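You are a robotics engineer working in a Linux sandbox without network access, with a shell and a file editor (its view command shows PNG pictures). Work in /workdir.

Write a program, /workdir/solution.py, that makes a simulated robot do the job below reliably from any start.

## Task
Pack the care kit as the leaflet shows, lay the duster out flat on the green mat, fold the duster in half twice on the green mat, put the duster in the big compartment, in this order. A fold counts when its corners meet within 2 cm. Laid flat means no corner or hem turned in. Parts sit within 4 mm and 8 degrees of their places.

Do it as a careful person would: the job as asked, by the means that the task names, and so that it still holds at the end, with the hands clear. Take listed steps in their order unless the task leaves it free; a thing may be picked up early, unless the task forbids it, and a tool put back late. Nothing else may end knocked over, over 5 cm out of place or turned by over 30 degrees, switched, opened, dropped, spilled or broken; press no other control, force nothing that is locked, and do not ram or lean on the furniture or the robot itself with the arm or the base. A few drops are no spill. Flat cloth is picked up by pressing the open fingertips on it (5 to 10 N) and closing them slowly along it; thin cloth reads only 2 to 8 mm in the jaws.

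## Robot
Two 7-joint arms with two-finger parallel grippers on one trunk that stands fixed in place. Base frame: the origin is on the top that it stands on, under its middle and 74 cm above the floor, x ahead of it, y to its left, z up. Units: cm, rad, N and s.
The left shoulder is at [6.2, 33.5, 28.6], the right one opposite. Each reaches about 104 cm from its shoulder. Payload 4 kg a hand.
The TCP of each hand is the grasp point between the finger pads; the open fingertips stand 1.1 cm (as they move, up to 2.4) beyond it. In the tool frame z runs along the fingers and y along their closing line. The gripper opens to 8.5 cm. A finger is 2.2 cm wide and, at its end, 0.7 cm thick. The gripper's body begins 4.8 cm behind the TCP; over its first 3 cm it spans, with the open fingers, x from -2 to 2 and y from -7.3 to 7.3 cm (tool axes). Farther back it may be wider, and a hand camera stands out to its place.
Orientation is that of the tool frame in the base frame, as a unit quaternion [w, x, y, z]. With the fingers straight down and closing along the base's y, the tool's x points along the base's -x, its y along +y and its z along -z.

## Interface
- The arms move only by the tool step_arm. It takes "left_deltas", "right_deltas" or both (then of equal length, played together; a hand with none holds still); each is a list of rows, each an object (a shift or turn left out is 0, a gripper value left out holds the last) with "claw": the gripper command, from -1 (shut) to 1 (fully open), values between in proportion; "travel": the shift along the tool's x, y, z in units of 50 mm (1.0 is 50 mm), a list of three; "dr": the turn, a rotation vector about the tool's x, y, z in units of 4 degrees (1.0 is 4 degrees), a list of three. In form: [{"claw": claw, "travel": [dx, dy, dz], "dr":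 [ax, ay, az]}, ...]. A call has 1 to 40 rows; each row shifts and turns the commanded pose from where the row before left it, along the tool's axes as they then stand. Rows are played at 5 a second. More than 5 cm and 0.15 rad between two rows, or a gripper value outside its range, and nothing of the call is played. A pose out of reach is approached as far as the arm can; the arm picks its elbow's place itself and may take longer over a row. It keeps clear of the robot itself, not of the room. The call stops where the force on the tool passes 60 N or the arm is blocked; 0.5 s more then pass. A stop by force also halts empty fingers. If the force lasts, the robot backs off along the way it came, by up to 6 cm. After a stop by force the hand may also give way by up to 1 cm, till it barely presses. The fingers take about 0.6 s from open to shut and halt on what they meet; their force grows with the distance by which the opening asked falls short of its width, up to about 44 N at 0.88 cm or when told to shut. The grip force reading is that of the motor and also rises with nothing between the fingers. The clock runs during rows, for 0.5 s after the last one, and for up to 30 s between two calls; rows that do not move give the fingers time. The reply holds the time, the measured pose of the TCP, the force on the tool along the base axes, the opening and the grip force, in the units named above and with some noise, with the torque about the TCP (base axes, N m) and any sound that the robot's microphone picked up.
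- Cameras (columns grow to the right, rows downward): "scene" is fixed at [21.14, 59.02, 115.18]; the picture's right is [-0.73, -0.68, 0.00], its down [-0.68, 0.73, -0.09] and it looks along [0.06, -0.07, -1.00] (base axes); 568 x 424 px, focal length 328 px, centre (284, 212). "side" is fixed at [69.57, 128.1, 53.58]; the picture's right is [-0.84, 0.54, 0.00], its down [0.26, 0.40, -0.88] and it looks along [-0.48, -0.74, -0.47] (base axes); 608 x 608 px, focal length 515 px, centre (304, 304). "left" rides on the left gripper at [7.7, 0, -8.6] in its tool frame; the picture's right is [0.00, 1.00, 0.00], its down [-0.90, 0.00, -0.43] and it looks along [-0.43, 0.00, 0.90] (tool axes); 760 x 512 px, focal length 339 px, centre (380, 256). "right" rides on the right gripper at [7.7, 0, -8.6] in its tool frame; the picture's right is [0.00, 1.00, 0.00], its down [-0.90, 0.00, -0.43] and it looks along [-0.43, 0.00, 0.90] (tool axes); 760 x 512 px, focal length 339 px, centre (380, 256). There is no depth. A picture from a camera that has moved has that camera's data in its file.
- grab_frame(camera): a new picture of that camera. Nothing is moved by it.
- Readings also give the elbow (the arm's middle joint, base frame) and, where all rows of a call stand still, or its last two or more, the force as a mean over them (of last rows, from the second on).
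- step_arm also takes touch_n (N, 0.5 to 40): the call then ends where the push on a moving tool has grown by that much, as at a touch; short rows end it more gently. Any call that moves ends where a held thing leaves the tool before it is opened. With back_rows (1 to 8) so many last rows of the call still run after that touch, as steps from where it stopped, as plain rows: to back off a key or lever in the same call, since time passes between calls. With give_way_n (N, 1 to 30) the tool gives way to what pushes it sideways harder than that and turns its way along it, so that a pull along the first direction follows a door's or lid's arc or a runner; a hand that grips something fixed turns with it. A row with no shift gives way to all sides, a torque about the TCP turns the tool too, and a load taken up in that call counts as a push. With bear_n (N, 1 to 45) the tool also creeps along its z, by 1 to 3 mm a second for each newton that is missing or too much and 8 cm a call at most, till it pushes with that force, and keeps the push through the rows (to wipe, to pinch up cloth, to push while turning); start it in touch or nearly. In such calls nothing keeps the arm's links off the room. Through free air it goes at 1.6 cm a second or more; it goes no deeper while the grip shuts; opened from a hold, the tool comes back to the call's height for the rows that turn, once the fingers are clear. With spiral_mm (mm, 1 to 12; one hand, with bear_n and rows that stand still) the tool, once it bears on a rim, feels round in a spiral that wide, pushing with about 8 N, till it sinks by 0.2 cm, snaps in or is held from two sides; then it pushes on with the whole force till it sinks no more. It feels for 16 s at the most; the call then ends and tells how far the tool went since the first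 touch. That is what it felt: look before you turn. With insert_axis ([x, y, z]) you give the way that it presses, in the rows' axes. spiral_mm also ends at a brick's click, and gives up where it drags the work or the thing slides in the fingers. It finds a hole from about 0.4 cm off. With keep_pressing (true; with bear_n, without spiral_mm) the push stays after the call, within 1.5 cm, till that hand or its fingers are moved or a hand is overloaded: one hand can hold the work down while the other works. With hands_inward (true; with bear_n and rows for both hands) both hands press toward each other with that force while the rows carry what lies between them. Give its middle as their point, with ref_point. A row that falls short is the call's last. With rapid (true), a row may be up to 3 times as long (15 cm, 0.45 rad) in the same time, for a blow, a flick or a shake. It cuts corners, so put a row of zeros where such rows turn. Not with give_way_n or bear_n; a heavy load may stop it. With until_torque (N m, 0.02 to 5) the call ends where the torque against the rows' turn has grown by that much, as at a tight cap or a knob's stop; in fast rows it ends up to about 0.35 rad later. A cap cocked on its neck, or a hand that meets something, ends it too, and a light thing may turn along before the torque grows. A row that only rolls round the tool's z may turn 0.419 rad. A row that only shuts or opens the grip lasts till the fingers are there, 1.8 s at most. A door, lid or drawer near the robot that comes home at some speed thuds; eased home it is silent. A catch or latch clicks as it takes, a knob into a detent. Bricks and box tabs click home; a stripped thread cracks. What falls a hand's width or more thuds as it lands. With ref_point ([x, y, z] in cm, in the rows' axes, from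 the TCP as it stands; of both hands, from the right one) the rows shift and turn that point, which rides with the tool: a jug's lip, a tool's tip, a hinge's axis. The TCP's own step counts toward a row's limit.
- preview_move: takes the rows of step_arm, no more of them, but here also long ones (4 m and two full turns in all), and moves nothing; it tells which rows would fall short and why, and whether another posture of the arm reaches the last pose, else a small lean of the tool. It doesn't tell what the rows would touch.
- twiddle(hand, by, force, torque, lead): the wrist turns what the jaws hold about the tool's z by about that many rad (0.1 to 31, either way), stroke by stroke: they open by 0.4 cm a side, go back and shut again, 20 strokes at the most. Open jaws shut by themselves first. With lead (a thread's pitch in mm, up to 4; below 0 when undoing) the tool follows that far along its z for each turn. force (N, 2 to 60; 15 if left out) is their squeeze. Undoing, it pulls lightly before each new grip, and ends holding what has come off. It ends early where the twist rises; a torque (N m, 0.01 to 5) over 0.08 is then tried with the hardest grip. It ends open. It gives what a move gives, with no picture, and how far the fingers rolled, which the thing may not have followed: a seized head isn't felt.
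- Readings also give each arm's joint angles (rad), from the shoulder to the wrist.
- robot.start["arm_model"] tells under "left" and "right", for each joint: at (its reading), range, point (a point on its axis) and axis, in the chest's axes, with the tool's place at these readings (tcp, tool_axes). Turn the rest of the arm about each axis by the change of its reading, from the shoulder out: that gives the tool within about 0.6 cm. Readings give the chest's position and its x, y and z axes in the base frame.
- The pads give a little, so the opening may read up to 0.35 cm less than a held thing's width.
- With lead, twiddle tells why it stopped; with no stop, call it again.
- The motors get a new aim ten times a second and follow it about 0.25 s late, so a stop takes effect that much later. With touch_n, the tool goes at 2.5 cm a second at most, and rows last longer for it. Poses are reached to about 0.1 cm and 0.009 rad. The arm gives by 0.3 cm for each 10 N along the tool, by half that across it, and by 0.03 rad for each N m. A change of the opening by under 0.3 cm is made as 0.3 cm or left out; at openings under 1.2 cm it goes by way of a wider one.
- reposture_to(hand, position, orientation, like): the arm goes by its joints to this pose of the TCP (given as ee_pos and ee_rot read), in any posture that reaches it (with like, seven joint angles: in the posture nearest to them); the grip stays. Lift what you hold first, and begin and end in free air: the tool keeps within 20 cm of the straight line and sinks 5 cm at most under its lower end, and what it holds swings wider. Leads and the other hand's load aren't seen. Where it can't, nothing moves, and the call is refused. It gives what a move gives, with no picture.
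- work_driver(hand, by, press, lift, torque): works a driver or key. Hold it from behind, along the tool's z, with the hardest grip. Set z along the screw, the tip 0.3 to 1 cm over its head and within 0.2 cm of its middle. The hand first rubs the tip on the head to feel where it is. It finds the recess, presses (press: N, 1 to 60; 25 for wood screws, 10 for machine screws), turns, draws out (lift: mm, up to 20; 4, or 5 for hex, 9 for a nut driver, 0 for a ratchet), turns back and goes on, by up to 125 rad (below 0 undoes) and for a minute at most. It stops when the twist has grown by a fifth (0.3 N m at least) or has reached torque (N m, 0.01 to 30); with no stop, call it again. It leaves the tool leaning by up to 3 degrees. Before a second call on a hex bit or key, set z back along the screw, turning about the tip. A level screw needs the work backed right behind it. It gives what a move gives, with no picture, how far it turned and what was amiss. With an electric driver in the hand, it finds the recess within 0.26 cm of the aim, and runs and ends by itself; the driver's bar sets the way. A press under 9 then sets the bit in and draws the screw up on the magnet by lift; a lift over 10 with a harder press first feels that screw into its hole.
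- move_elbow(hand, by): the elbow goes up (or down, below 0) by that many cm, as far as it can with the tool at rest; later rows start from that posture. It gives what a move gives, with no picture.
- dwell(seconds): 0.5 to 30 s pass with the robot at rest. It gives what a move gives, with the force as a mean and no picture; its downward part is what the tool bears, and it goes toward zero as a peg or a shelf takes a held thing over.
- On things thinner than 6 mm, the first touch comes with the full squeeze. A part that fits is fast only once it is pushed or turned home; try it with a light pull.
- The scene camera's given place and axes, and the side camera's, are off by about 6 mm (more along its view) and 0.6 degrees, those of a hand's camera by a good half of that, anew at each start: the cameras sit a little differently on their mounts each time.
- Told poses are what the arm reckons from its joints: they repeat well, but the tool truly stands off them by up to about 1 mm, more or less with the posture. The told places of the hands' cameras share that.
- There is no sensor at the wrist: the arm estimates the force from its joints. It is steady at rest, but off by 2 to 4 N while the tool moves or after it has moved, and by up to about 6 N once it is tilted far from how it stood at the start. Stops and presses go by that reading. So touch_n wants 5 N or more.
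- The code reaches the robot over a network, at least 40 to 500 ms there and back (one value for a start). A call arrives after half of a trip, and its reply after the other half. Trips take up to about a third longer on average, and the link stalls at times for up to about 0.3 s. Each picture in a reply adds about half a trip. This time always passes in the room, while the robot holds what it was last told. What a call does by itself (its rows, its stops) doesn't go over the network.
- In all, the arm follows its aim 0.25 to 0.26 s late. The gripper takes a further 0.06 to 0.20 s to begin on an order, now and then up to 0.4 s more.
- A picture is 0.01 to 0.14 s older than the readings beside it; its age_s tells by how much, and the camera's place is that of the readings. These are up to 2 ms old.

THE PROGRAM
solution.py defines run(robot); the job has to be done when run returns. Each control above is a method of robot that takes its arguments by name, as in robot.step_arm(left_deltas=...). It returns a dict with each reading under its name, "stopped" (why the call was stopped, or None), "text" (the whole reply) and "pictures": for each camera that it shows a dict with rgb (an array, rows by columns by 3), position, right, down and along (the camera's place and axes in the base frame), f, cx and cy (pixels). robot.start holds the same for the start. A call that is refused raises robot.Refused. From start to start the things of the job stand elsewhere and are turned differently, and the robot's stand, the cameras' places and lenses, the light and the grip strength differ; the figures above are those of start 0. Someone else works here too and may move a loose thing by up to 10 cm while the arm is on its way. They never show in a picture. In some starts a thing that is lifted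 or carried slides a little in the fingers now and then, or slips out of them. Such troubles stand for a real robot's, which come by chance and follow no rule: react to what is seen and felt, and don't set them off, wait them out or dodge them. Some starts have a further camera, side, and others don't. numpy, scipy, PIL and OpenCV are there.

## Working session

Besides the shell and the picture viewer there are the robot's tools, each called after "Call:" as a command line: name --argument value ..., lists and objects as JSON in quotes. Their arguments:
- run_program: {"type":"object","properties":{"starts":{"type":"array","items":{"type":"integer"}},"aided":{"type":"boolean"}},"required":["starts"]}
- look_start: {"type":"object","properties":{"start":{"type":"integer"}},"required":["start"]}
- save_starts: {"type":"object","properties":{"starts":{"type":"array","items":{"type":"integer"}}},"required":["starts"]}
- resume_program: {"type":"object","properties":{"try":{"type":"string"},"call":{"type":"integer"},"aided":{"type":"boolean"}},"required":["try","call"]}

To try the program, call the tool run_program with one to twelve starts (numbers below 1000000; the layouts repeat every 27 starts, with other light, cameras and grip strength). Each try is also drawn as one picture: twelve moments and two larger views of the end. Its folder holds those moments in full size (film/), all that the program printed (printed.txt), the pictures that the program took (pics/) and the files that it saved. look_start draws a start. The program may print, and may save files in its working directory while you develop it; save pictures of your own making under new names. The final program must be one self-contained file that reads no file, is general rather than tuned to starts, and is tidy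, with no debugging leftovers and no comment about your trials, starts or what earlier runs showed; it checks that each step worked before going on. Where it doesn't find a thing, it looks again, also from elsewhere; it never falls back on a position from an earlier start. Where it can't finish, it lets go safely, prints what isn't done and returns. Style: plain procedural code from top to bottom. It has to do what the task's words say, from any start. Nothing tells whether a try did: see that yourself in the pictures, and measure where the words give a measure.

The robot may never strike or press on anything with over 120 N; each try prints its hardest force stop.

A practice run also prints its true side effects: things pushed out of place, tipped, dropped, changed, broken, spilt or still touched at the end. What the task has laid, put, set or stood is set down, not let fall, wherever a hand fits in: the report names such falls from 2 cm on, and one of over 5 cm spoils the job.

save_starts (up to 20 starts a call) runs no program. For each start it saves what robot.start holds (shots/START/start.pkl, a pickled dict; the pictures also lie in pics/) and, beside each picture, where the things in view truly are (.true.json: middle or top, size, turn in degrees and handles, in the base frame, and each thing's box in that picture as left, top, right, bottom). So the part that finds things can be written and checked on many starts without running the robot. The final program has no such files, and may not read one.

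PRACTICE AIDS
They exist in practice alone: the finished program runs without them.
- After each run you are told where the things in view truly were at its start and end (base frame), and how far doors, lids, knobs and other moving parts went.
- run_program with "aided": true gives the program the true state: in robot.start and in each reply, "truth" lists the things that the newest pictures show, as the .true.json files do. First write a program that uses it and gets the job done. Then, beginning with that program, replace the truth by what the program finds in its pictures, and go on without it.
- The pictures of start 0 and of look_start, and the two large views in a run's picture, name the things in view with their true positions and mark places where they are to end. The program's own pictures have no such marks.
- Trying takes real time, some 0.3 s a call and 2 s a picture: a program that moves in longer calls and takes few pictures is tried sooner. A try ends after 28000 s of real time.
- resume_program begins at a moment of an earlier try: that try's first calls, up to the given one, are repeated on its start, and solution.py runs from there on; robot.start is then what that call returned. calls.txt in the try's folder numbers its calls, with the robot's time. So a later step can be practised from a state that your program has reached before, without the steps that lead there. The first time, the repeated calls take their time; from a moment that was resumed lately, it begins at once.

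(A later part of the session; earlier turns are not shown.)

```bash
cd /workdir; cat src/head.py src/motion.py src/see.py
```

```text
import contextlib
import functools
import itertools

import cv2
import numpy as np
from scipy import ndimage, optimize
from scipy.spatial import distance
from scipy.spatial.transform import Rotation

HANDS = ("left", "right")
S = {}


class Unfinished(Exception):
    """A step that could not be done."""



# ---------------------------------------------------------------- poses and moves
# A pose is [x, y, z, yaw, lean_x, lean_y]: the fingers point down, tipped toward the lean by its length in rad.
# At yaw 0 the hand camera looks toward +x and the fingers close along y.

UPPER_ARM, FOREARM, WRIST = 42.1, 31.4, 31.0
HAND_SPOTS = np.array([[0, 0, -WRIST], [0, 0, -23], [0, 0, -16], [0, 0, -9], [0, 4, -6], [0, -4, -6], [7.7, 0, -8.6], [0, 0, 0]])
OFF_COLUMN = np.array([16, 14, 12.5, 9.5, 8.5, 8.5, 8.5, 7.5])
RADII = np.array([6.5, 6, 5.5, 4.8, 3, 3, 4, 2] + [6.5] * 6)


def rot(v):
    return Rotation.from_rotvec(np.asarray(v, float)).as_matrix()


def rotvec(R):
    return Rotation.from_matrix(R).as_rotvec()


def unit(v):
    v = np.asarray(v, float)
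    return v / (np.linalg.norm(v) + 1e-12)


def heading(angle):
    return np.array([np.cos(angle), np.sin(angle)])


def bearing(v):
    return np.arctan2(v[1], v[0])


def wrap(angle, period=2 * np.pi):
    return (angle + period / 2) % period - period / 2


def pose(xy, z, yaw, lean=(0, 0)):
    return np.array([xy[0], xy[1], z, yaw, lean[0], lean[1]], float)


def raised(p, dz):
    return p + [0, 0, dz, 0, 0, 0]


def axes(p):
    return rot([p[5], -p[4], 0]) @ rot([0, 0, p[3]]) @ np.diag([-1.0, 1.0, -1.0])


def place_of(numbers):
    """The place for a shift and a rotation vector, six numbers in all."""
    place = np.eye(4)
    place[:3, :3], place[:3, 3] = rot(numbers[3:]), numbers[:3]
    return place


def flat_place(xy, z, yaw):
    return place_of([xy[0], xy[1], z, 0, 0, yaw])


def carried(place, points):
    return np.asarray(points, float) @ place[:3, :3].T + place[:3, 3]


def fingertips(gap):
    """How far the fingertips stand beyond the TCP at this opening."""
    return np.sqrt(5.7 ** 2 - (gap / 2 - 0.6) ** 2) - 3.3


def tool_place(p):
    place = np.eye(4)
    place[:3, :3], place[:3, 3] = axes(p), p[:3]
    return place


def pose_of(xyz, R, yaw_near):
    lean = unit(R[:2, 2]) * np.arctan2(np.linalg.norm(R[:2, 2]), -R[2, 2])
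    yaw = bearing(-(rot([-lean[1], lean[0], 0]) @ R)[:, 0])
    return pose(xyz, xyz[2], yaw_near + wrap(yaw - yaw_near), lean)


def measured(hand):
    """The pose that the arm reports, with the yaw unwound to match its last joint."""
    reply = S["reply"]
    xyz = np.array(reply[hand + "_ee_pos"])
    R = Rotation.from_quat(np.roll(reply[hand + "_ee_rot"], -1)).as_matrix()
    joint = reply[hand + "_joint angles"][6] * (-1 if hand == "left" else 1)
    return pose_of(xyz, R, bearing(xyz - WRIST * R[:, 2] - S["shoulder"][hand]) - np.pi + joint)


def opening(hand):
    return S["reply"][hand + "_opening"]


def force(hand):
    return np.array(S["reply"][hand + "_contact_force"])


def rows_along(poses, gaps=None):
    """step_arm rows that lead through the poses, one row for each after the first."""
    rows = []
    for i in range(1, len(poses)):
        R = axes(poses[i - 1])
        row = {"travel": (R.T @ (poses[i][:3] - poses[i - 1][:3]) / 5).tolist(),
               "dr": (rotvec(R.T @ axes(poses[i])) / np.radians(4)).tolist()}
        if gaps is not None:
            row["claw"] = float(np.clip(gaps[i - 1] / 4.25 - 1, -1, 1))
        rows.append(row)
    return rows


def move(paths, step=4.0, gap=None, **options):
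    """Plays straight legs through each hand's waypoints, the hands in step. Tells whether no stop came."""
    paths = {h: np.vstack([S["aim"][h], p]) for h, p in paths.items()}
    dense = {h: [p[0]] for h, p in paths.items()}
    for leg in range(1, len(next(iter(paths.values())))):
        count = max(1, int(np.ceil(row_count(np.array([p[leg] - p[leg - 1] for p in paths.values()]), step).max() - 1e-6)))
        while max(np.linalg.norm(rotvec(axes(a).T @ axes(b))) for p in paths.values()
                  for a, b in itertools.pairwise(np.linspace(p[leg - 1], p[leg], count + 1))) > 0.148:
            count += 1
        for h, p in paths.items():
            dense[h] += list(np.linspace(p[leg - 1], p[leg], count + 1)[1:])
    total = len(next(iter(dense.values()))) - 1
    gaps = None if gap is None else np.interp(np.linspace(0, 1, total), np.linspace(0, 1, np.size(gap)), np.ravel(gap))
    rows = {h: rows_along(d, gaps) for h, d in dense.items()}
    for first in range(0, total, 40):
        S["reply"] = S["robot"].step_arm(**{h + "_deltas": r[first:first + 40] for h, r in rows.items()}, **options)
        short = False
        for h in paths:
            S["aim"][h] = dense[h][min(first + 40, total)]
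            off = measured(h) - S["aim"][h]
            short |= np.linalg.norm(off[:3]) > 1.2 or np.abs(off[3:]).max() > 0.08
        log("move", {h: (S["aim"][h], measured(h) - S["aim"][h], force(h), opening(h), S["reply"][h + "_joint angles"], S["reply"][h + "_elbow"]) for h in paths}, S["reply"]["stopped"])  # DEV
        trace({h: (dense[h][first:first + 41], S["reply"][h + "_joint angles"]) for h in paths})  # DEV
        if S["reply"]["stopped"] or short:
            log("SHORT", {h: (S["aim"][h], measured(h), S["reply"][h + "_joint angles"]) for h in paths}, S["reply"]["stopped"], remarks())  # DEV
            for h in paths:
                S["aim"][h] = measured(h)
            return False
    return True


def grip(hands, gap):
    S["reply"] = S["robot"].step_arm(**{h + "_deltas": [{"claw": float(np.clip(gap / 4.25 - 1, -1, 1))}] for h in hands})


def other(hand):
    return HANDS[hand == "left"]


def placed(poses, spots):
    """Where the spots of the tool lie at each of the poses."""
    zero = np.zeros(len(poses))
    R = (Rotation.from_rotvec(np.c_[poses[:, 5], -poses[:, 4], zero]) * Rotation.from_rotvec(np.c_[zero, zero, poses[:, 3]])).as_matrix()
    return poses[:, None, :3] + (np.asarray(spots) * [-1, 1, -1]) @ R.transpose(0, 2, 1)


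def skeleton(hand, poses):
    """Points along the arm at each pose, with the elbow up: the wrist comes first and the elbow last."""
    spots, top = placed(poses, HAND_SPOTS), S["shoulder"][hand]
    wrist = spots[:, 0]
    reach = np.linalg.norm(wrist - top, axis=1, keepdims=True)
    out = (wrist - top) / reach
    up = ([0, 0, 1] - out * out[:, 2:]) / np.sqrt(1.0001 - out[:, 2:] ** 2)
    along = np.clip((UPPER_ARM ** 2 - FOREARM ** 2 + reach ** 2) / (2 * reach), 0, UPPER_ARM)
    elbow = top + along * out + np.sqrt(UPPER_ARM ** 2 - along ** 2) * up
    links = [end + (elbow - end) * share for end, share in ((top, 0.25), (top, 0.5), (top, 0.75), (wrist, 0.33), (wrist, 0.67), (top, 1))]
    return np.concatenate([spots, np.stack(links, 1)], 1)


def strain(hand, poses, beside):
    """For each pose, by how many cm it misses being easy: in reach, off the joints' ends, the left column and the other arm."""
    arm, top = skeleton(hand, poses), S["shoulder"][hand]
    wrist = arm[:, 0] - top
    reach = np.linalg.norm(wrist, axis=1)
    forward = np.sum((arm[:, -1] - top)[:, :2] * heading(bearing(wrist.T)).T, axis=1)
    turn = np.abs(poses[:, 3] - bearing(wrist.T) + np.pi)
    spots = arm[:, :len(HAND_SPOTS)]
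    column = (OFF_COLUMN - np.linalg.norm(spots[..., :2] - S["shoulder"]["left"][:2], axis=2)) * (spots[..., 2] < 42)
    apart = distance.cdist(arm.reshape(-1, 3), skeleton(other(hand), beside[None])[0]).reshape(len(poses), len(RADII), -1)
    overlap = (RADII + RADII[:, None] - apart).max((1, 2))
    return np.maximum(0, [26.5 - reach, reach - 71.5, 6 - forward, 30 * (turn - 2.75), column.max(1), overlap]).sum(0)


def eased(hand, p, beside):
    """The pose, leaned as little as is needed to make it easy."""
    if strain(hand, p[None], beside)[0] == 0:
        return p
    best = p
    for size in (1.1, 0.25, 0.06):
        poses = np.tile(best, (121, 1))
        poses[:, 4:] += np.mgrid[-1:1:11j, -1:1:11j].reshape(2, -1).T * size
        best = poses[np.argmin(strain(hand, poses, beside) + 4 * np.sum((poses[:, 4:] - p[4:]) ** 2, axis=1))]
    return best


def both_eased(poses):
    """The poses of one hand or of both, eased with the other hand where it will be."""
    now = dict(S["aim"], **poses)
    for hand in sorted(poses, reverse=True) * len(poses):
        now[hand] = eased(hand, poses[hand], now[other(hand)])
    return {hand: now[hand] for hand in poses}


def glide(paths, step=4.0, **options):
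    """Like move, but the hands lean on the way wherever they have to."""
    out = {h: [S["aim"][h]] for h in paths}
    full = {h: [S["aim"][h]] + list(p) for h, p in paths.items()}
    for leg in range(1, len(next(iter(full.values())))):
        spans = np.array([p[leg] - p[leg - 1] for p in full.values()])
        shares = np.linspace(0, 1, 1 + int(np.ceil(row_count(spans, 2.5).max() / 2 + 1e-6)))[1:]
        marks = [both_eased({h: p[leg - 1] + t * (p[leg] - p[leg - 1]) for h, p in full.items()}) for t in shares]
        marks = {h: np.array([out[h][-1]] + [m[h] for m in marks]) for h in paths}
        cost = np.r_[0, np.cumsum(np.max([row_count(np.diff(m, axis=0), step) for m in marks.values()], axis=0) + 1e-9)]
        at = np.linspace(0, cost[-1], int(np.ceil(cost[-1])) + 1)[1:]
        for h, m in marks.items():
            out[h] += list(np.column_stack([np.interp(at, cost, m[:, k]) for k in range(6)]))
    return move({h: p[1:] for h, p in out.items()}, step=4.9, **options)


def row_count(spans, step):
    return np.maximum(np.linalg.norm(spans[:, :3], axis=1) / step, np.linalg.norm(spans[:, 3:], axis=1) / 0.135)


def joint_signs(hand):
    return np.array([1, 1, -1, 1, -1, 1, -1]) * np.where(np.arange(7) % 2, 1, 1 if hand == "right" else -1)


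def chain(angles):
    """The turn made by joints that roll and bend in turn."""
    return functools.reduce(np.matmul, [rot((0, q, 0) if k % 2 else (0, 0, q)) for k, q in enumerate(angles)])


def raise_elbows():
    """Brings an elbow that has swung aside back over its arm. The hand has to be in free air."""
    for hand in HANDS:
        now, joints = measured(hand), S["reply"][hand + "_joint angles"]
        wrist, elbow = skeleton(hand, now[None])[0, [0, -1]] - S["shoulder"][hand]
        if np.linalg.norm(elbow + S["shoulder"][hand] - S["reply"][hand + "_elbow"]) > 7 and now[2] > 9:
            out, signs = unit(wrist[:2]), joint_signs(hand)
            like = [bearing(out), np.arctan2(elbow[:2] @ out, elbow[2]), 0, np.arccos(unit(elbow) @ unit(wrist - elbow))]
            roll, bend, spin = Rotation.from_matrix(chain(like).T @ chain(signs * joints)).as_euler("ZYZ")
            if abs(roll) > np.pi / 2:
                roll, bend, spin = wrap(roll + np.pi), -bend, wrap(spin + np.pi)
            before = joints, S["reply"]["clock"], signs * (like + [roll, bend, spin])  # DEV
            with contextlib.suppress(S["robot"].Refused):
                S["reply"] = S["robot"].reposture_to(hand=hand, position=S["reply"][hand + "_ee_pos"], orientation=S["reply"][hand + "_ee_rot"],
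                                                     like=(signs * (like + [roll, bend, spin])).tolist())
            S["aim"][hand] = measured(hand)
            log("elbow", hand, before, S["reply"][hand + "_joint angles"], elbow + S["shoulder"][hand] - S["reply"][hand + "_elbow"], remarks())  # DEV


def begin(robot):
    S.update(robot=robot, reply=robot.start, mount={}, white={}, shoulder={})
    for hand in HANDS:
        joints = np.add(robot.start["arm_model"][hand]["point"], robot.start["chest position"])
        S["shoulder"][hand] = np.r_[joints[0, :2], joints[1, 2]]
    S["aim"] = {hand: measured(hand) for hand in HANDS}


# ---------------------------------------------------------------- pictures
# A colour is a range of hue in degrees, one of saturation and one of brightness, with the bare table as white.
COLOURS = {"blue": (200, 245, 0.38, 1, 0.08, 9), "purple": (252, 310, 0.28, 1, 0.1, 9), "red": (-20, 12, 0.5, 1, 0.15, 9),
           "green": (98, 130, 0.33, 1, 0.2, 9), "lemon": (41, 98, 0.4, 1, 0.1, 9), "black": (170, 460, 0, 0.45, 0, 0.33),
           "bore": (0, 360, 0, 0.4, 0, 0.6), "steel": (170, 460, 0, 0.33, 0, 0.72), "mat": (115, 170, 0.25, 1, 0.08, 0.75)}


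def picture(hand="left"):
    shot = S["robot"].grab_frame(camera=hand)["pictures"][hand]
    keep(shot, hand)  # DEV
    return prepared(shot, hand, tool_place(measured(hand)), opening(hand))


def prepared(shot, camera, tool, gap):
    """A view: the picture with the bare table as white and the fingers blanked out, and its camera's place and axes."""
    rgb = shot["rgb"].astype(np.float32)
    if camera not in S["white"]:
        px = rgb[::4, ::4].reshape(-1, 3) + 1
        pale = px[(px[:, 2] > 0.6 * px[:, 0]) & (px[:, 1] < 1.1 * px[:, 0]) & (px[:, 2] < 1.05 * px[:, 0])]
        S["white"][camera] = np.median(pale[pale.sum(1) > 0.7 * np.percentile(pale.sum(1), 95)], axis=0)
    img = rgb / S["white"][camera]
    told = np.array(shot["position"], float), np.column_stack([shot["right"], shot["down"], shot["along"]])
    view = dict(img=img, hsv=cv2.cvtColor(cv2.GaussianBlur(img, (0, 0), 0.7), cv2.COLOR_RGB2HSV), masks={}, told=told,
                f=shot["f"], centre=np.array([shot["cx"], shot["cy"]]) - 0.5)
    view = mounted(view, S["mount"].get(camera, np.zeros(6)))
    half, tip = gap / 2, fingertips(gap)
    finger = [(1.2, half, tip - 0.1), (1.2, half + 0.9, tip - 0.1), (1.2, half + 1.9, tip - 1.6), (1.2, half + 1.9, tip - 4), (1.2, half, tip - 4.3)]
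    knuckle = [(1.5, half + 0.2, tip - 4.1), (1.5, half + 3.3, tip - 4.7), (1.5, half / 2 + 5.5, -5.6), (1.5, half / 2 + 0.3, -6)]
    for spots, side in itertools.product((finger, knuckle), (-1, 1)):
        uv = project(view, carried(tool, [(x * face, y * side, z) for x, y, z in spots for face in (-1, 1)]))
        cv2.fillConvexPoly(img, cv2.convexHull(np.int32(uv)), (np.nan,) * 3)
    return view


def mounted(view, error):
    """The view with its camera shifted and turned on its mount by the six numbers of error."""
    at, R = view["told"]
    return dict(view, at=at + R @ error[:3], R=R @ rot(error[3:]))


def mask_of(view, colour):
    if colour not in view["masks"]:
        low, high, pale, rich, dark, bright = COLOURS[colour]
        hue, saturation, value = np.moveaxis(view["hsv"], -1, 0)
        inside = ((hue - low) % 360 <= high - low) & (saturation >= pale) & (saturation <= rich) & (value >= dark) & (value < bright)
        view["masks"][colour] = inside + 0 * view["img"][..., 0]
    return view["masks"][colour]


def project(view, points):
    d = (np.asarray(points, float) - view["at"]) @ view["R"]
    return view["centre"] + view["f"] * d[..., :2] / np.maximum(d[..., 2:], 1e-3)


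def on_plane(view, uv, z):
    d = (np.asarray(uv, float) - view["centre"]) / view["f"]
    ray = np.concatenate([d, np.ones_like(d[..., :1])], -1) @ view["R"].T
    return view["at"] + ray * ((z - view["at"][2]) / ray[..., 2:])


def sample(img, uv):
    """Bilinear values at the pixel places; nan outside of the picture."""
    uv = np.asarray(uv, np.float32)
    flat = uv.reshape(-1, uv.shape[-2], 2)
    out = cv2.remap(img, flat[..., 0], flat[..., 1], cv2.INTER_LINEAR, borderValue=(np.nan,) * 3)
    return out.reshape(uv.shape[:-1] + img.shape[2:])


def from_above(view, img, corner, size, z, cell):
    """An image of the view as a map of the plane at height z: rows run along x, columns along y."""
    x, y = np.meshgrid(*[corner[k] + cell * np.arange(int(size[k] / cell)) for k in (0, 1)], indexing="ij")
    return sample(img, project(view, np.dstack([x, y, np.full_like(x, z)])))


def edges_near(view, uv, normal, reach, colour=None):
    """The best edge within reach along each outward normal: where the colour ends or, with none, where a pocket's rim is."""
    steps = np.arange(-reach - 2, reach + 2.1, 0.5)
    line = uv[:, None] + steps[:, None] * normal[:, None]
    img = sample(view["img"], line)
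    rise = img[:, 6:-2] - img[:, 2:-6]
    if colour is None:
        strength = rise[..., 0] - 2 * np.maximum(0, img[:, 8:, 2] - 0.75 * img[:, 8:, 0])
    elif colour == "bore":
        strength = rise[..., 2] * (img[:, :-8, 2] < 0.6)
    else:
        mask = sample(mask_of(view, colour), line)
        strength = np.linalg.norm(rise, axis=2) * mask[:, :-8] * (1 - mask[:, 8:])
    strength = np.nan_to_num(strength)
    k = 1 + np.argmax(strength[:, 1:-1], axis=1)
    before, peak, after = [strength[np.arange(len(uv)), k + d] for d in (-1, 0, 1)]
    shift = steps[k + 4] + 0.25 * np.clip((after - before) / np.maximum(2 * peak - before - after, 1e-6), -1, 1)
    return uv + shift[:, None] * normal, peak > 0.08


def edge_fit(outlines, pixels, start, spread, reaches):
    """Varies the numbers, about as far as their spread allows, until a model's outlines lie on the pictures' edges.

    outlines(numbers) lists (view, model points, their outward normals in the picture, colour), and
    pixels(numbers, view, points) projects such points. Returns the numbers and the share of the outlines that was matched.
    """
    numbers = start = np.array(start, float)
    for reach in reaches:
        found, total = [], 0
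        for view, points, normal, colour in outlines(numbers):
            uv = pixels(numbers, view, points)
            edge, good = edges_near(view, uv, normal, reach, colour)
            found.append((view, points[good], normal[good], edge[good]))
            total += np.sum(np.isfinite(sample(view["img"], uv)[:, 0]))

        def misfit(scaled):
            return np.concatenate([np.sum((pixels(start + scaled * spread, v, p) - e) * n, axis=1) for v, p, n, e in found] + [scaled])

        fit = optimize.least_squares(misfit, (numbers - start) / spread, loss="soft_l1", f_scale=0.5, max_nfev=8)
        numbers = start + fit.x * spread
    return numbers, np.sum(np.abs(fit.fun[:-len(start)]) < 1.2) / max(total, 20)
```

```bash
cd /workdir; cat src/pack.py
```

```text
# ---------------------------------------------------------------- packing
CLEAR_Z, MAT_Z = 10.5, 0.2


def fly(goal, hand="left", **options):
    """Takes the hand to the pose over everything on the table."""
    now = S["aim"][hand]
    return glide({hand: [raised(now, max(0, CLEAR_Z + 2.5 - now[2])), goal]}, step=4.9, **options)


def view_from(xy, z, yaw):
    fly(pose(xy, z, yaw))
    return picture()


def find_case():
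    """Finds the case and, from its pockets seen from three sides, the error of the left camera's mount."""
    for shift, yaw in (((10, 31), 0), ((28, 38), -np.pi / 2), ((5, 52), -np.pi / 2), ((30, 15), -np.pi)):
        views = [view_from(S["shoulder"]["left"][:2] + shift, 28, yaw)]
        case = search_case(views[0])
        if case is not None:
            middle = case[:2, 3]
            views += [view_from(middle + (-8, 15), 25, -np.pi / 2), view_from(middle + (6, 10), 21, -np.pi)]
            case, error, share = fit_case(views, case, calibrate=True)
            log("CASE", case[:2, 3], bearing(case[:, 0]) * 57.3, error[:3], error[3:] * 57.3, share, S["match"])  # DEV
            if share > 0.5:
                S["mount"]["left"], S["case"] = error, case
                return [mounted(view, error) for view in views]
    raise Unfinished("the case was not found")


def case_in(views):
    """Corrects the case's place by the views. Tells whether it is still about where it was."""
    case, _, share = fit_case(views, S["case"])
    log("case", share, (case - S["case"])[:2, 3])  # DEV
    if share > 0.2:
        S["case"] = case
    return share > 0.2


def note_parts(views, fallen=None):
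    """Notes where the unpacked parts are. The slide comes last, as the dark ends of the others look like its bore."""
    for name in sorted(PARTS, key=lambda name: name == "steel slide"):
        place = None if name in S["packed"] else search_part(name, views, name == fallen)
        if place is not None:
            S["parts"][name] = place
            log("found", name, S["share"], off_truth(name, place))  # DEV


def look_for(name, spots):
    """Looks at these spots, then all around the case, each time from three sides, until the part is seen."""
    S["parts"].pop(name, None)
    for spot in spots + [S["case"][:2, 3] + shift for shift in ((-5, 18), (0, 0), (14, 16), (-18, 12), (2, -22))]:
        views = [view_from(spot - 7 * heading(yaw), 23, yaw) for yaw in (-0.8, -2.3, -3.7)]
        note_parts(views, name)
        if name in S["parts"]:
            return
    raise Unfinished(f"the {name} was not found")


def obstacles(but):
    """Points on the case's walls and on the other parts."""
    walls = np.vstack([border((0, 0), CASE_SIZE - 0.4, RIM_Z, 160), np.linspace((DIVIDER_X, -10, RIM_Z), (DIVIDER_X, 10, RIM_Z), 30)])
    points = [carried(S["case"], walls)]
    for name, place in S["parts"].items():
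        if name != but:
            points += [carried(place, border(middle, size, z)) for _, middle, size, *heights in PARTS[name]["solids"] for z in heights]
    return np.vstack(points)


def ground_at(point):
    """The height of what lies under the point: the tray, the big compartment's floor or the table."""
    x, y, _ = carried(np.linalg.inv(S["case"]), point)
    return 0 if np.any(np.abs([x, y]) > CASE_SIZE / 2) else TRAY_Z if x < DIVIDER_X else FLOOR_Z


def room_for(p, gap, points):
    """The least distance between the points and the gripper that comes down to this pose."""
    x, y, z = np.abs(carried(np.linalg.inv(tool_place(p)), points) - [0, 0, 50]).T
    height = z - 50 + fingertips(gap)
    across = x - np.interp(height, [3, 4, 9, 10], [1.1, 2, 2, 4.3])
    along = y - np.interp(height, [0, 3, 5.5, 8], [gap / 2 + 0.8, gap / 2 + 1.5, gap / 2 + 3.6, gap / 8 + 6.2])
    return np.max([across, along, -height], axis=0).min()


def tips_at(point, yaw, lean, gap):
    """The pose with the middle of the fingertips at the point, leaned so that both tips are equally high."""
    p = pose(point, point[2], yaw, lean * heading(yaw))
    p[:3] -= fingertips(gap) * axes(p)[:, 2]
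    return p


def yaw_on(place, hold):
    """The hand's yaw for the hold on a part at this place."""
    return bearing(place[:2, :2] @ heading(hold[1] + np.pi / 2)) - np.pi / 2


def plan_grasp(name, place, goal, holds, ways):
    """The best of the holds on the part, the pose for taking it and the hand's yaw at the goal."""
    points, best = obstacles(name), (np.inf,)
    for rank, hold in enumerate(holds):
        own, width = yaw_on(place, hold), hold[2]
        tips = carried(place, hold[0])
        tips[2] = max(tips[2] - 0.6 * (not upright(place)), ground_at(tips) + 0.3)
        for lean, yaw in itertools.product((0, 0.08, -0.08, 0.16, -0.16, 0.3, -0.3), own + np.arange(-3, 2) * np.pi if ways else np.arange(-5.5, 1.2, 0.1)):
            if 8 * abs(lean) > best[0]:
                break
            turns = yaw_on(goal, hold) - own + np.arange(-4, 5) * 2 * np.pi / ways if ways else np.array([-np.pi / 2 - yaw])
            grasp = tips_at(tips, yaw, lean, width)
            ends = [tips_at(carried(goal, hold[0]), yaw + turn, lean, width) for turn in turns]
            hard = strain("left", np.array(ends + [grasp, raised(grasp, 9)]), S["aim"]["right"])
            k = np.argmin(hard[:-2] + 0.1 * np.abs(turns))
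            toward_leaflet = max(0, S["case"][0, 3] - tips[0] - 14) / 10 * (1 + np.cos(yaw - 0.6))
            cost = (hard[k] + hard[-2] + 0.3 * hard[-1] + 8 * abs(lean) + 0.1 * abs(turns[k]) + toward_leaflet + 0.5 * rank
                    + 5 * max(0, 1.0 - room_for(grasp, width + 1.2, points)))
            if cost < best[0]:
                best = cost, hold, grasp, ends[k][3]
    log("grasp", name, best, room_for(best[2], best[1][2] + 1.2, points))  # DEV
    return best[1:]


def seize(name, hold):
    """Shuts the fingers on the part. Returns its place in the tool's frame, or None if they hold nothing of its width."""
    grip(["left"], hold[2] - 0.8)
    log("gripped", name, opening("left"), S["reply"]["left_gripper_force"], force("left"))  # DEV
    inside = np.linalg.inv(tool_place(measured("left"))) @ S["parts"][name]
    inside[1, 3] -= carried(inside, hold[0])[1]
    return inside if abs(opening("left") - hold[2] + 0.05) < 0.4 else None


def take(name, goal, holds, ways):
    """Grips the part after a close look. Returns the hold, its place in the tool's frame and the yaw for the goal, or None."""
    hold, grasp, _ = plan_grasp(name, S["parts"][name], goal, holds, ways)
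    fly(raised(grasp, CLEAR_Z + 2.3 - grasp[2]), gap=8.5)
    view = picture()
    place = fit_part(name, S["parts"][name], [view], [0.5, 0.5, 0, 0, 0, 0.1 * bool(ways)])[0]
    log("close look", name, likeness(name, place, [view]), off_truth(name, place))  # DEV
    if likeness(name, place, [view]) < 0.3:
        return None
    S["parts"][name] = place
    hold, grasp, yaw = plan_grasp(name, place, goal, holds, ways)
    if not (move({"left": [raised(grasp, CLEAR_Z + 2.3 - grasp[2])]}, gap=hold[2] + 1.2) and move({"left": [grasp]}, touch_n=9)):
        return None
    inside = seize(name, hold)
    return None if inside is None else (hold, inside, yaw)


def pose_for(place, inside, yaw):
    """The hand's pose, at about this yaw, that has the held part at the place."""
    tool = place @ np.linalg.inv(inside)
    return pose_of(tool[:3, 3], tool[:3, :3], yaw)


def carry(name, inside, goal):
    """Carries the held part, no higher than needed, to over the goal pose. Tells whether it got there."""
    now, points = S["aim"]["left"], obstacles(name)
    near = distance.cdist(points[:, :2], np.linspace(now[:2], goal[:2], 30)).min(1)
    height = max(RIM_Z, np.max(points[:, 2] - np.interp(near, [5, 9, 10, 11], [0, 4, 4, 10]))) + 1.0
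    return glide({"left": [raised(p, max(0, height - lowest(name, tool_place(p) @ inside))) for p in (now, goal)]}, step=3)


def holding(hold):
    return "left the tool" not in (S["reply"]["stopped"] or "") and abs(opening("left") - hold[2]) < 0.5


def set_on_mat(name, inside, goal):
    """Lowers the held part at the goal pose until it touches the mat."""
    goal = raised(goal, MAT_Z - lowest(name, tool_place(goal) @ inside))
    if carry(name, inside, goal):
        move({"left": [raised(goal, 1.2)]}, touch_n=9)
        move({"left": [raised(goal, -0.3)]}, step=0.3, touch_n=6)


def release():
    """Opens the fingers a little, draws them off along themselves and lifts the hand."""
    grip(["left"], min(8.5, opening("left") + 0.9))
    back = S["aim"]["left"].copy()
    back[:3] -= 4 * axes(back)[:, 2]
    move({"left": [back, raised(back, max(0, CLEAR_Z + 2.5 - back[2]))]})
    grip(["left"], 8.5)


def in_hand(name, inside, view):
    """The held part's place in the tool's frame as the view shows it, also when it has slid; None if it is not seen there."""
    tool, turn = tool_place(measured("left")), 0.03 * bool(PARTS[name]["ways"])
    S["inside"] = inside  # DEV
    held, match = fit_part(name, tool @ inside, [view], [0.1, 0.1, 0, 0, 0, turn])
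    slid, better = fit_part(name, tool @ inside, [view], [0.3, 0.3, 0.3, 0.1, 0.1, turn], 18)
    log("hover", name, match, better, off_truth(name, tool @ inside), off_truth(name, held), off_truth(name, slid))  # DEV
    return None if max(match, better) < 0.25 else np.linalg.inv(tool) @ (slid if better > match + 0.2 else held)


def way_in(name, hold, inside, yaw):
    """The hand's poses from over the pocket down into it. The winder goes in with its knob first."""
    part, pocket = PARTS[name], pocket_place(name)
    own = bearing((axes(pose((0, 0), 0, yaw)) @ inside[:3, :3])[:, 0])
    seat = flat_place(pocket[:2, 3], FLOOR_Z, own + (wrap(bearing(pocket[:, 0]) - own, 2 * np.pi / part["ways"]) if part["ways"] else 0))
    way = [pose_for(seat @ place_of([shift, 0, z, 0, tilt, 0]), inside, yaw) for shift, z, tilt in part.get("entry", [(0, 1.7, 0)]) + [(0, -0.05, 0)]]
    return [raised(p, max(0, hold[3] - carried(tool_place(p), [(x, 0, fingertips(hold[2])) for x in (-1.1, 1.1)])[:, 2].min())) for p in way]


def insert(name, hold, inside, yaw):
    """Takes the held part to its pocket and lowers it in. Tells whether it sank; if it will not, it is set on the mat."""
    for _ in range(3):
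        hover = raised(way_in(name, hold, inside, yaw)[-1], 2.3)
        if np.linalg.norm((hover - S["aim"]["left"])[:2]) > 1:
            carry(name, inside, hover)
        if holding(hold):
            move({"left": [hover]}, touch_n=9)
        if not holding(hold):
            return False
        view = picture()
        seen = in_hand(name, inside, view)
        if seen is None:
            break
        inside = seen
        if not case_in([view]):
            find_case()
            continue
        way = way_in(name, hold, inside, yaw)
        move({"left": way[:1]})
        move({"left": way[1:]}, step=0.3, touch_n=6)
        log("down", name, measured("left")[:3] - way[-1][:3], force("left"))  # DEV
        if way[-1][2] + 0.4 < measured("left")[2] < way[0][2] and holding(hold):
            S["reply"] = S["robot"].step_arm(left_deltas=[{}] * 3, bear_n=8, spiral_mm=4, insert_axis=(-axes(S["aim"]["left"])[2]).tolist())
            S["aim"]["left"] = measured("left")
            log("spiral", name, measured("left")[:3] - way[-1][:3], force("left"))  # DEV
        if measured("left")[2] < way[-1][2] + 0.4 or not holding(hold):
            return holding(hold)
    set_on_mat(name, inside, pose(work_spot(), 0, yaw, hover[4:]))
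    return False


def work_spot():
    return S["mat"] + (8, 5)


def stand_up(name):
    """One step with a part that has fallen over: it is laid on the free mat or, once there, turned a quarter toward upright."""
    part, place = PARTS[name], S["parts"][name]
    point, angle, width, least = min(part["holds"][::-1], key=lambda hold: round(abs(place[2, :2] @ heading(hold[1] + np.pi / 2))))
    angle += np.pi * (place[:2, 2] @ heading(yaw_on(place, (point, angle))) < 0)
    hold = (point[0], point[1], 0.4 * part["height"]), angle, width, least
    tips, yaw, quarters = carried(place, hold[0]), wrap(yaw_on(place, hold)), 1 + (place[2, 2] < -0.7)

    def on_mat(quarters):
        tipped = flat_place(work_spot(), 2, -np.pi / 2) @ place_of([0, 0, 0, 0, quarters * np.pi / 2, 0])
        return tipped @ flat_place((0, 0), 0, -angle) @ flat_place(np.negative(point), -hold[0][2], 0)

    if np.linalg.norm(tips[:2] - work_spot()) > 6 or abs(yaw + np.pi / 2) > 0.6:
        held = take(name, on_mat(quarters), [hold], 1)
        if held:
            set_on_mat(name, held[1], pose_for(on_mat(quarters), *held[1:]))
        return
    grasp = tips_at(np.r_[tips[:2], max(tips[2], MAT_Z + 1.1)], yaw, -1.05, width)
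    fly(raised(grasp, CLEAR_Z), gap=width + 1.6)
    raise_elbows()
    inside = seize(name, hold) if move({"left": [grasp]}, touch_n=9) else None
    if inside is not None:
        set_on_mat(name, inside, pose_for(on_mat(quarters - 1), inside, yaw))


def sits(name):
    """Looks at the part's pocket from two sides and tells whether the part sits in it."""
    part, spot, yaw = PARTS[name], pocket_place(name)[:2, 3], S["aim"]["left"][3]
    views = [view_from(spot + shift, CLEAR_Z + 2.5, yaw) for shift in ((0, 0), (12, 0) - 4 * heading(yaw))]
    case_in(views)
    pocket = pocket_place(name)
    place = fit_part(name, pocket, views, [0.1, 0.1, 0.2, 0.05, 0.05, 0.03 * bool(part["ways"])])[0]
    off = np.linalg.norm(middle_of(name, place) - middle_of(name, pocket))
    log("sits", name, likeness(name, place, views), off, np.degrees(np.arccos(min(1, place[2, 2]))), off_truth(name, pocket))  # DEV
    return likeness(name, place, views) > 0.4 and off < 0.35 and place[2, 2] > np.cos(np.radians(7))


def pack(name):
    part, spots = PARTS[name], []
    for attempt in range(9):
        if attempt or name not in S["parts"]:
            look_for(name, spots)
        place = S["parts"][name]
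        if np.linalg.norm((place - pocket_place(name))[:3, 3]) < 0.6 and sits(name):
            return
        raise_elbows()
        held = take(name, pocket_place(name), part["holds"], part["ways"]) if upright(place) else stand_up(name)
        sank = held and insert(name, *held)
        spots = [S["aim"]["left"][:2]]
        release()
        if sank and sits(name):
            return
    raise Unfinished(f"the {name} is not in its pocket")


def pack_kit():
    S.update(parts={}, packed=[])
    note_parts(find_case())
    for name in PARTS:
        pack(name)
        S["parts"][name] = pocket_place(name)
        S["packed"].append(name)
```

```bash
cd /workdir; cat src/cloth.py; cat dev/common.py; cat dev/e6.py; cat dev/build.sh; cat dev/off.py dev/util.py dev/mont.py; cat dev/e8.py
```

```text
# ---------------------------------------------------------------- the duster
SIDE = 30.0
CELL = 0.15
TIP = 2.35


def duster_outline(view, z=0.4):
    """The duster's outline on the table as a ring of points, or None."""
    mat = S["mat"]
    corner = mat + [-24, -46]
    img, x, y = from_above(view, corner, (52, 88), z, CELL)
    img = cv2.GaussianBlur(np.nan_to_num(img), (0, 0), 0.8)
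    r, g, b = np.moveaxis(img, -1, 0)
    bare = (x < mat[0] + 21.5) & (y < mat[1] + 18.7)
    mask = (r > 0.12) & np.where(bare, (g < 0.82 * r) & (b < 0.7 * r), (g < 0.66 * r) & (b < 0.33 * r))
    mask = cv2.morphologyEx(mask.astype(np.uint8), cv2.MORPH_OPEN, np.ones((3, 3), np.uint8))
    rings = cv2.findContours(mask, cv2.RETR_EXTERNAL, cv2.CHAIN_APPROX_NONE)[0]
    ring = max(rings, key=cv2.contourArea, default=None)
    if ring is None or cv2.contourArea(ring) * CELL ** 2 < 40:
        return None
    S["dbg"] = (img.copy(), corner, ring)  # DEV
    return corner + CELL * ring[:, 0, ::-1].astype(float)


def area(ring):
    return cv2.contourArea(ring.astype(np.float32))


def inward(ring, point, reach=4.0):
    """The way from a point of the outline into the cloth around it."""
    grid = np.mgrid[-reach:reach:0.4, -reach:reach:0.4].reshape(2, -1).T
    grid = grid[np.linalg.norm(grid, axis=1) < reach]
    shape = ring.astype(np.float32)
    return unit(np.mean([g for g in grid if cv2.pointPolygonTest(shape, tuple(point + g), False) >= 0], axis=0))


def pinch_pose(hand, point, closing, slack=0.3, z=0.2, yaw_near=None):
    """The pose with both fingertips on the table at the point, closing about along the given way."""
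    swing, half, lean = [a.ravel() for a in np.meshgrid(np.linspace(-1.2, 1.2, 25), np.arange(-3, 2), np.linspace(-0.7, 0.7, 29))]
    yaw = wrap(bearing(closing) - np.pi / 2, np.pi) + swing + half * np.pi
    way = heading(yaw).T
    back = TIP * np.sin(lean) - np.clip(lean * 5, -0.7, 0.7)
    poses = np.column_stack([point - way * back[:, None], z + TIP * np.cos(lean) + 1.1 * np.abs(np.sin(lean)), yaw, way * lean[:, None]])
    cost = (3 * strain(hand, poses) + 5 * np.abs(lean) + 0.3 * np.abs(swing) + 4 * np.maximum(0, np.abs(swing) - slack)
            + 0.2 * np.abs(yaw - (S["aim"][hand][3] if yaw_near is None else yaw_near)))
    return poses[np.argmin(cost)]


def pinch(targets, gap):
    """Sets the open fingertips on the cloth, closes them and tells which hands hold some."""
    glide({h: [raised(p, 12)] for h, p in targets.items()}, gap=gap)
    move({h: [raised(p, 3), raised(p, 1.5), raised(p, 0.5), raised(p, -0.1)] for h, p in targets.items()})
    log("set", {h: force(h) for h in targets})  # DEV
    grip(targets, 0)
    log("pinched", {h: opening(h) for h in targets})  # DEV
    move({h: [raised(p, 2)] for h, p in targets.items()}, step=1.0)
    return [h for h in targets if opening(h) > 0.11]


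def let_go(hands, back=(0, 0)):
    grip(hands, 3.0)
    glide({h: [raised(S["aim"][h], 7)] for h in hands}, step=2.5)


def look_at_duster():
    now = S["aim"]["left"]
    glide({"left": [pose(now[:2], max(18, now[2]), now[3]), pose((S["mat"][0] + 9, S["mat"][1] - 4), 37, -np.pi)]}, gap=8.5)
    return duster_outline(picture("left"))


def park(hand):
    now = S["aim"][hand]
    spot = pose((30, 66), 30, -2.2) if hand == "left" else pose((32, -8), 22, -1.57)
    glide({hand: [pose((max(now[0], 22), now[1]), max(now[2], 16), now[3]), spot]})


def trail(hand):
    """Lets the duster hang from one hand and draws it down along the table, so that it lies stretched out."""
    lane, y = S["mat"][0] + 8, S["mat"][1]
    far, near = (y + 6, y - 29) if hand == "right" else (y - 30, y + 8)
    now = S["aim"][hand]
    yaw = now[3]
    way = np.sign(near - far)
    glide({hand: [pose(now[:2], 25, yaw), pose((lane, now[1]), 44, yaw), pose((lane, far), 44, yaw)]})
    glide({hand: [pose((lane, far + way * a), z, yaw) for a, z in ((3, 34), (14, 19), (abs(near - far) - 5, 4), (abs(near - far), 3.2))]}, step=3)
    return opening(hand) > 0.11


def spread(ends, yaws=None):
    """Lets the duster hang between both hands and draws it down over the mat, toward the robot."""
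    mat = S["mat"]
    yaws = yaws or {h: S["aim"][h][3] for h in HANDS}
    back = np.mean([ends[h][0] for h in HANDS])
    glide({h: [pose(S["aim"][h][:2], 12, S["aim"][h][3]), pose((mat[0] + 14, ends[h][1]), 34, yaws[h]),
               pose((mat[0] + 23, ends[h][1]), 34, yaws[h])] for h in HANDS}, step=3)
    dus("hanging")  # DEV
    glide({h: [pose((ends[h][0] - back + x, ends[h][1]), z, yaws[h]) for x, z in
               ((mat[0] + 22, 27), (mat[0] + 12, 15), (back + 6, 5), (back, 3.0))] for h in HANDS}, step=2.5)
    return all(opening(h) > 0.11 for h in HANDS)


def arch(ends, yaws, height=11, last=3.0):
    """Carries the pinched edge over in a low arch."""
    paths = {}
    for h, end in ends.items():
        start = S["aim"][h]
        paths[h] = [pose(start[:2] + (end - start[:2]) * (1 - np.cos(a)) / 2, last + height * np.sin(a), start[3] + (yaws[h] - start[3]) * a / np.pi,
                         start[4:] * (1 - a / np.pi)) for a in np.linspace(0, np.pi, 9)[1:]]
    return glide(paths, step=2.5)


import time
T0=time.time(); TR={}
def fmt(a):
    if isinstance(a,dict): return "{"+", ".join(f"{k}: {fmt(v)}" for k,v in a.items())+"}"
    if isinstance(a,(list,tuple,np.ndarray)): return "["+" ".join(fmt(v) for v in a)+"]"
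    if isinstance(a,(float,np.floating)): return f"{a:.2f}"
    return str(a)
def log(*a):
    with open("log.txt","a") as f: f.write(f"[{S.get('calls',0)} t{S['reply'].get('clock',0):.0f} r{time.time()-T0:.0f}] "+" ".join(fmt(x) for x in a)+"\n")
def truth(name):
    return TR.get(name)
def dus(tag=""):
    d=truth("duster")
    if d: log("DUSTER",tag, d["own_corners"], d["lies_open"], "top", d["top_z"])
    return d
class Counted:
    def __init__(s,r): s.r=r; s.start=r.start; s.Refused=r.Refused; TR.update({t['name']:t for t in r.start.get('truth',[])})
    def __getattr__(s,n):
        f=getattr(s.r,n)
        def g(*a,**k):
            S["calls"]=S.get("calls",0)+1
            r=f(*a,**k)
            for t in r.get("truth",[]): TR[t["name"]]=t
            return r
        return g
def snap(cam):
    return S["robot"].grab_frame(camera=cam)["pictures"][cam]
def show(name,pts=()):
    if "dbg" not in S: return
    img,corner,ring=S["dbg"]
    im=np.clip(img*190,0,255).astype(np.uint8)[:,:,::-1].copy()
    d=truth("duster")
    f=lambda p:tuple(int(round(v)) for v in ((np.array(p[:2])-corner)/CELL)[::-1])
    cv2.polylines(im,[ring],True,(255,255,255),1)
    if d:
        for i,c in enumerate(d["own_corners"]): cv2.circle(im,f(c),3,(255,0,0),-1)
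    for p in pts: cv2.drawMarker(im,f(p),(0,255,255),cv2.MARKER_CROSS,9,1)
    S["nshow"]=S.get("nshow",0)+1
    cv2.imwrite(f"v{S['nshow']:02d}_{name}.png",im[:,40:500])
def layout(robot):
    xs=[(1.6,77.1),(-5.5,83.9),(-3.2,95.6),(2.7,84.4),(12.6,87.4),(5.5,88.9),(30.4,88.5),(3.8,83.5),(13.5,88.6),(-13.5,83.5),(39.5,96.8),(9.3,88.3),(-8.9,90.9),(27.9,90.8),(12.9,91.8),(14.9,93.3),(21.3,96.2),(-9.0,88.7),(22.6,87.5),(16.6,86.4),(26.5,93.3),(6.6,95.7),(2.7,75.5),(14.5,95.4),(10.0,87.7),(40.3,96.0),(21.8,96.0)]
    return int(np.argmin(np.linalg.norm(np.array(xs)-truth("cleaner bottle")["centre"][:2],axis=1)))
def remarks():
    return " | ".join(t for t in S["reply"]["text"].split("\n") if t.split(":")[0] not in S["robot"].start and "joints allow" not in t)[:400]
def off_truth(name,place):
    t=truth(name)
    if t is None or place is None: return None
    return middle_of(name,place)-t["centre"], round(wrap(np.degrees(bearing(place[:,0]))-t["yaw"],90),1) if PARTS[name]["ways"] else "", "tilt %d/%s"%(np.degrees(np.arccos(min(1,place[2,2]))),t.get("tilt"))
def keep(shot,hand):
    import pickle,inspect
    S["nkeep"]=S.get("nkeep",0)+1
    d={k:v for k,v in shot.items() if k!="rgb"}
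    d.update(png=cv2.imencode(".png",shot["rgb"])[1],hand=hand,tool=tool_place(measured(hand)),gap=opening(hand),truth=dict(TR),mount=dict(S["mount"]),white=dict(S["white"]),case=S.get("case"),parts=dict(S.get("parts",{})),by=[f.function for f in inspect.stack()[2:5]],inside=S.get("inside"),mat=S.get("mat"),edge=S.get("edge"))
    pickle.dump(d,open(f"k{S['nkeep']:03d}.pkl","wb"))
def trace(x):
    import pickle
    with open("trace.pkl","ab") as f: pickle.dump((S.get("calls"),x),f)
def unfold():
    park("right")
    ring=look_at_duster()
    mid=ring.mean(0)
    tip=ring[np.argmax(np.linalg.norm(ring-mid,axis=1)+0.4*(ring-mid)@unit([1,1]))]
    u=inward(ring,tip)
    if not pinch({"left":pinch_pose("left",tip+2.5*u,[-u[1],u[0]],z=0)},6): return
    trail("left"); held=S["aim"]["left"][:2]; dus("trail1")
    let_go(["left"])
    ring=look_at_duster()
    tip=ring[np.argmax(np.linalg.norm(ring-held,axis=1))]
    u=inward(ring,tip)
    park("left")
    if not pinch({"right":pinch_pose("right",tip+2.2*u,[-u[1],u[0]],z=0)},6): return
    trail("right"); held=S["aim"]["right"][:2]; dus("trail2")
    ring=look_at_duster()
    d=np.linalg.norm(ring-held,axis=1)
    far=ring[np.argmax(d)]
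    way=unit(far-held)
    side=np.abs((ring-held)@[-way[1],way[0]])
    tip=ring[np.argmax(side*(d>23))]
    u=inward(ring,tip); show("kite",[tip,far,held])
    span=np.linalg.norm(tip+2*u-held)
    if not pinch({"left":pinch_pose("left",tip+2.0*u,[-u[1],u[0]],slack=0.8)},5): return
    y=S["mat"][1]-3
    spread({"right":(15.5,y-span/2),"left":(15.5,y+span/2)}); dus("spread")
    let_go(HANDS); park("right")
    look_at_duster(); show("spread")
    return True
def far_corners():
    c=np.array(dus()["own_corners"])[:,:2]
    i=max(range(4),key=lambda i:c[i,0]+c[(i+1)%4,0])
    a,b=(i,(i+1)%4) if c[i,1]<c[(i+1)%4,1] else ((i+1)%4,i)
    return c,{"right":a,"left":b},{"right":(2*a-b)%4,"left":(2*b-a)%4}
def take_far(variant):
    c,far,near=far_corners()
    e=unit(c[far["left"]]-c[far["right"]]); n=np.array([-e[1],e[0]])
    T={};ins={}
    for h,s in (("right",1),("left",-1)):
        a,b,cl,gap={0:(1.3,1.3,e*s-n,5),1:(1.0,1.6,n,3.5),2:(1.3,1.1,e,4),3:(1.1,1.1,e*s+n,4)}[variant]
        ins[h]=(a,b)
        T[h]=pinch_pose(h,c[far[h]]+a*n+b*s*e,cl,slack=0.1,yaw_near=-1.2 if h=="right" else -3.2)
    held=pinch(T,gap)
    c2=np.array(dus()["own_corners"])
    log("HELD",variant,held,{h:c2[far[h]]-measured(h)[:3] for h in HANDS},T)
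    return held,c,far,near,np.linalg.norm(T["left"][:2]-T["right"][:2])
def run(robot):
    begin(Counted(robot))
    S["mat"]=np.array(truth("green mat")["top"][:2])
    variant=layout(robot)%4
    if not unfold(): return
    for k in range(2):
        held,c,far,near,span=take_far(variant)
        if len(held)==2:
            y=S["mat"][1]-16.3
            spread({"right":(14,y),"left":(13,y+span)}); dus("turned"); snap("side")
        let_go(HANDS); park("right")
        look_at_duster(); show("flat"); 
        if dus("FLAT")["lies_open"]>0.93: break
    else: return
    held,c,far,near,span=take_far(variant)
    if len(held)==2:
        e=unit(c[near["left"]]-c[near["right"]]); n=np.array([e[1],-e[0]]); m=(c[near["left"]]+c[near["right"]])/2+n*1.3
        arch({"right":m-e*span/2,"left":m+e*span/2},{h:S["aim"][h][3] for h in HANDS}); dus("folded"); snap("side")
    let_go(HANDS); park("right")
    look_at_duster(); show("fold"); c=np.array(dus()["own_corners"])
    log("FOLD",variant,{h:c[far[h]]-c[near[h]] for h in HANDS})
#!/bin/bash
# usage: build.sh experiment.py
cd /workdir; cat src/head.py src/motion.py src/see.py src/kit.py src/pack.py src/cloth.py dev/common.py "$@" > solution.py; python3 -c "import solution"
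"""offline helpers: exec the src files into one namespace"""
import sys,glob,json,pickle
sys.path.insert(0,'/workdir/dev')
import util
def source(*names):
    g={}
    exec(compile("".join(open(f'/workdir/src/{n}.py').read() for n in names),'src','exec'),g)
    g['log']=lambda *a:None
    return g

import re,numpy as np,cv2
def old_view(G,path,gap=8.5):
    s=util.load(path); R=np.column_stack([s['right'],s['down'],s['along']])
    Rt=R@np.array([[0,-.9026,-.4305],[1,0,0],[0,-.4305,.9026]]).T
    T=np.eye(4); T[:3,:3]=Rt; T[:3,3]=s['position']-Rt@[7.7,0,-8.6]
    return G['prepared'](s,'left',T,gap)
def run_mount(d):
    v=[float(x) for x in re.findall(r'-?\d+\.\d+',[l for l in open(d+'/log.txt') if 'CASE' in l][0].split('CASE')[1])]
    return np.r_[v[3:6],np.radians(v[6:9])]
def kept(G,path):
    d=pickle.load(open(path,'rb')); d['rgb']=cv2.imdecode(d['png'],1)
    G['S'].update(mount=d['mount'],white=d['white'],case=d['case'],parts=d['parts'],mat=d['mat'],edge=d['edge'])
    return G['prepared'](d,d['hand'],d['tool'],d['gap']),d
def rgb8(v,scale=1):
    im=np.clip(np.nan_to_num(v['img'],nan=.6)*190,0,255).astype(np.uint8)
    return cv2.resize(im,None,fx=scale,fy=scale,interpolation=cv2.INTER_CUBIC)
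import json,cv2,numpy as np
def load(path):
    c=json.load(open(path.replace('.png','.json')))
    for k in ('position','right','down','along'): c[k]=np.array(c[k],float)
    c['rgb']=cv2.imread(path)[:,:,::-1].copy()
    return c
def project(c,P):
    d=np.asarray(P,float)-c['position']
    z=d@c['along']
    return np.stack([c['cx']+c['f']*(d@c['right'])/z,c['cy']+c['f']*(d@c['down'])/z],-1)
def ortho(c,x0,x1,y0,y1,z,res):
    X,Y=np.meshgrid(np.arange(x0,x1,res),np.arange(y0,y1,res),indexing='ij')
    uv=project(c,np.stack([X,Y,np.full_like(X,z)],-1)).astype(np.float32)-0.5
    return cv2.remap(c['rgb'],uv[...,0],uv[...,1],cv2.INTER_CUBIC)
def grid(im,x0,y0,res,step=1):
    im=im.copy()
    for x in range(int(np.ceil(x0)),int(x0+im.shape[0]*res)+1):
        if x%step==0:
            r=int(round((x-x0)/res)); im[r:r+1,::4]=(0,255,255); cv2.putText(im,str(x),(0,r),0,0.4,(255,255,255),1)
    for y in range(int(np.ceil(y0)),int(y0+im.shape[1]*res)+1):
        if y%step==0:
            r=int(round((y-y0)/res)); im[::4,r:r+1]=(0,255,255); cv2.putText(im,str(y),(r,10),0,0.4,(255,255,255),1)
    return im
def save(p,im): cv2.imwrite(p,im[:,:,::-1] if im.ndim==3 else im)
import sys,cv2,numpy as np
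# usage: mont.py out cols width files...
out,cols,w=sys.argv[1],int(sys.argv[2]),int(sys.argv[3])
ims=[]
for f in sys.argv[4:]:
    i=cv2.imread(f); s=w/i.shape[1]
    i=cv2.resize(i,None,fx=s,fy=s,interpolation=cv2.INTER_AREA if s<1 else cv2.INTER_CUBIC)
    lab='/'.join([f.split('/')[-3] if f.count('/')>2 else '',f.split('/')[-1]])
    cv2.putText(i,lab,(4,14),cv2.FONT_HERSHEY_SIMPLEX,0.45,(0,0,0),3);cv2.putText(i,lab,(4,14),cv2.FONT_HERSHEY_SIMPLEX,0.45,(0,255,255),1)
    ims.append(i)
h=max(i.shape[0] for i in ims)
ims=[cv2.copyMakeBorder(i,0,h-i.shape[0],0,max(0,w-i.shape[1]),cv2.BORDER_CONSTANT)[:,:w] for i in ims]
while len(ims)%cols: ims.append(np.zeros_like(ims[0]))
cv2.imwrite(out,np.vstack([np.hstack(ims[r:r+cols]) for r in range(0,len(ims),cols)]))
def sabotage(name, tilt, xy, z):
    """drops the part on purpose"""
    part=PARTS[name]
    hold,inside,yaw=take(name,pocket_place(name),part["holds"][-1:],part["ways"])
    g=pose(S["case"][:2,3]+xy,z,-np.pi/2,tilt*heading(-np.pi/2))
    carry(name,inside,g); grip(["left"],8.5); S["robot"].dwell(seconds=1)
    spots=[S["aim"]["left"][:2]]; release()
    log("DROPPED",name,truth(name))
    look_for(name,spots)
def run(robot):
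    begin(Counted(robot))
    S["mat"]=np.array(truth("green mat")["top"][:2]); L=layout(robot)
    raise_elbows()
    try:
        tests={0:[("steel slide",.6,(8,14),8),("string wax stick",.6,(6,0),8)],4:[("lemon oil bottle",.6,(-9,2),9),("fret eraser",.9,(6,0),7)],
               7:[("cleaner bottle",.6,(6,12),9),("steel slide",.6,(6,0),8)]}.get(L)
        if tests:
            S.update(parts={}, packed=[]); note_parts(find_case())
            for t in tests:
                try:
                    sabotage(*t); pack(t[0]); S["parts"][t[0]]=pocket_place(t[0]); S["packed"].append(t[0])
                except Unfinished as e: print(e)
        else: pack_kit()
    except Unfinished as e:
        print("Not done:", e)
    log("END")
```

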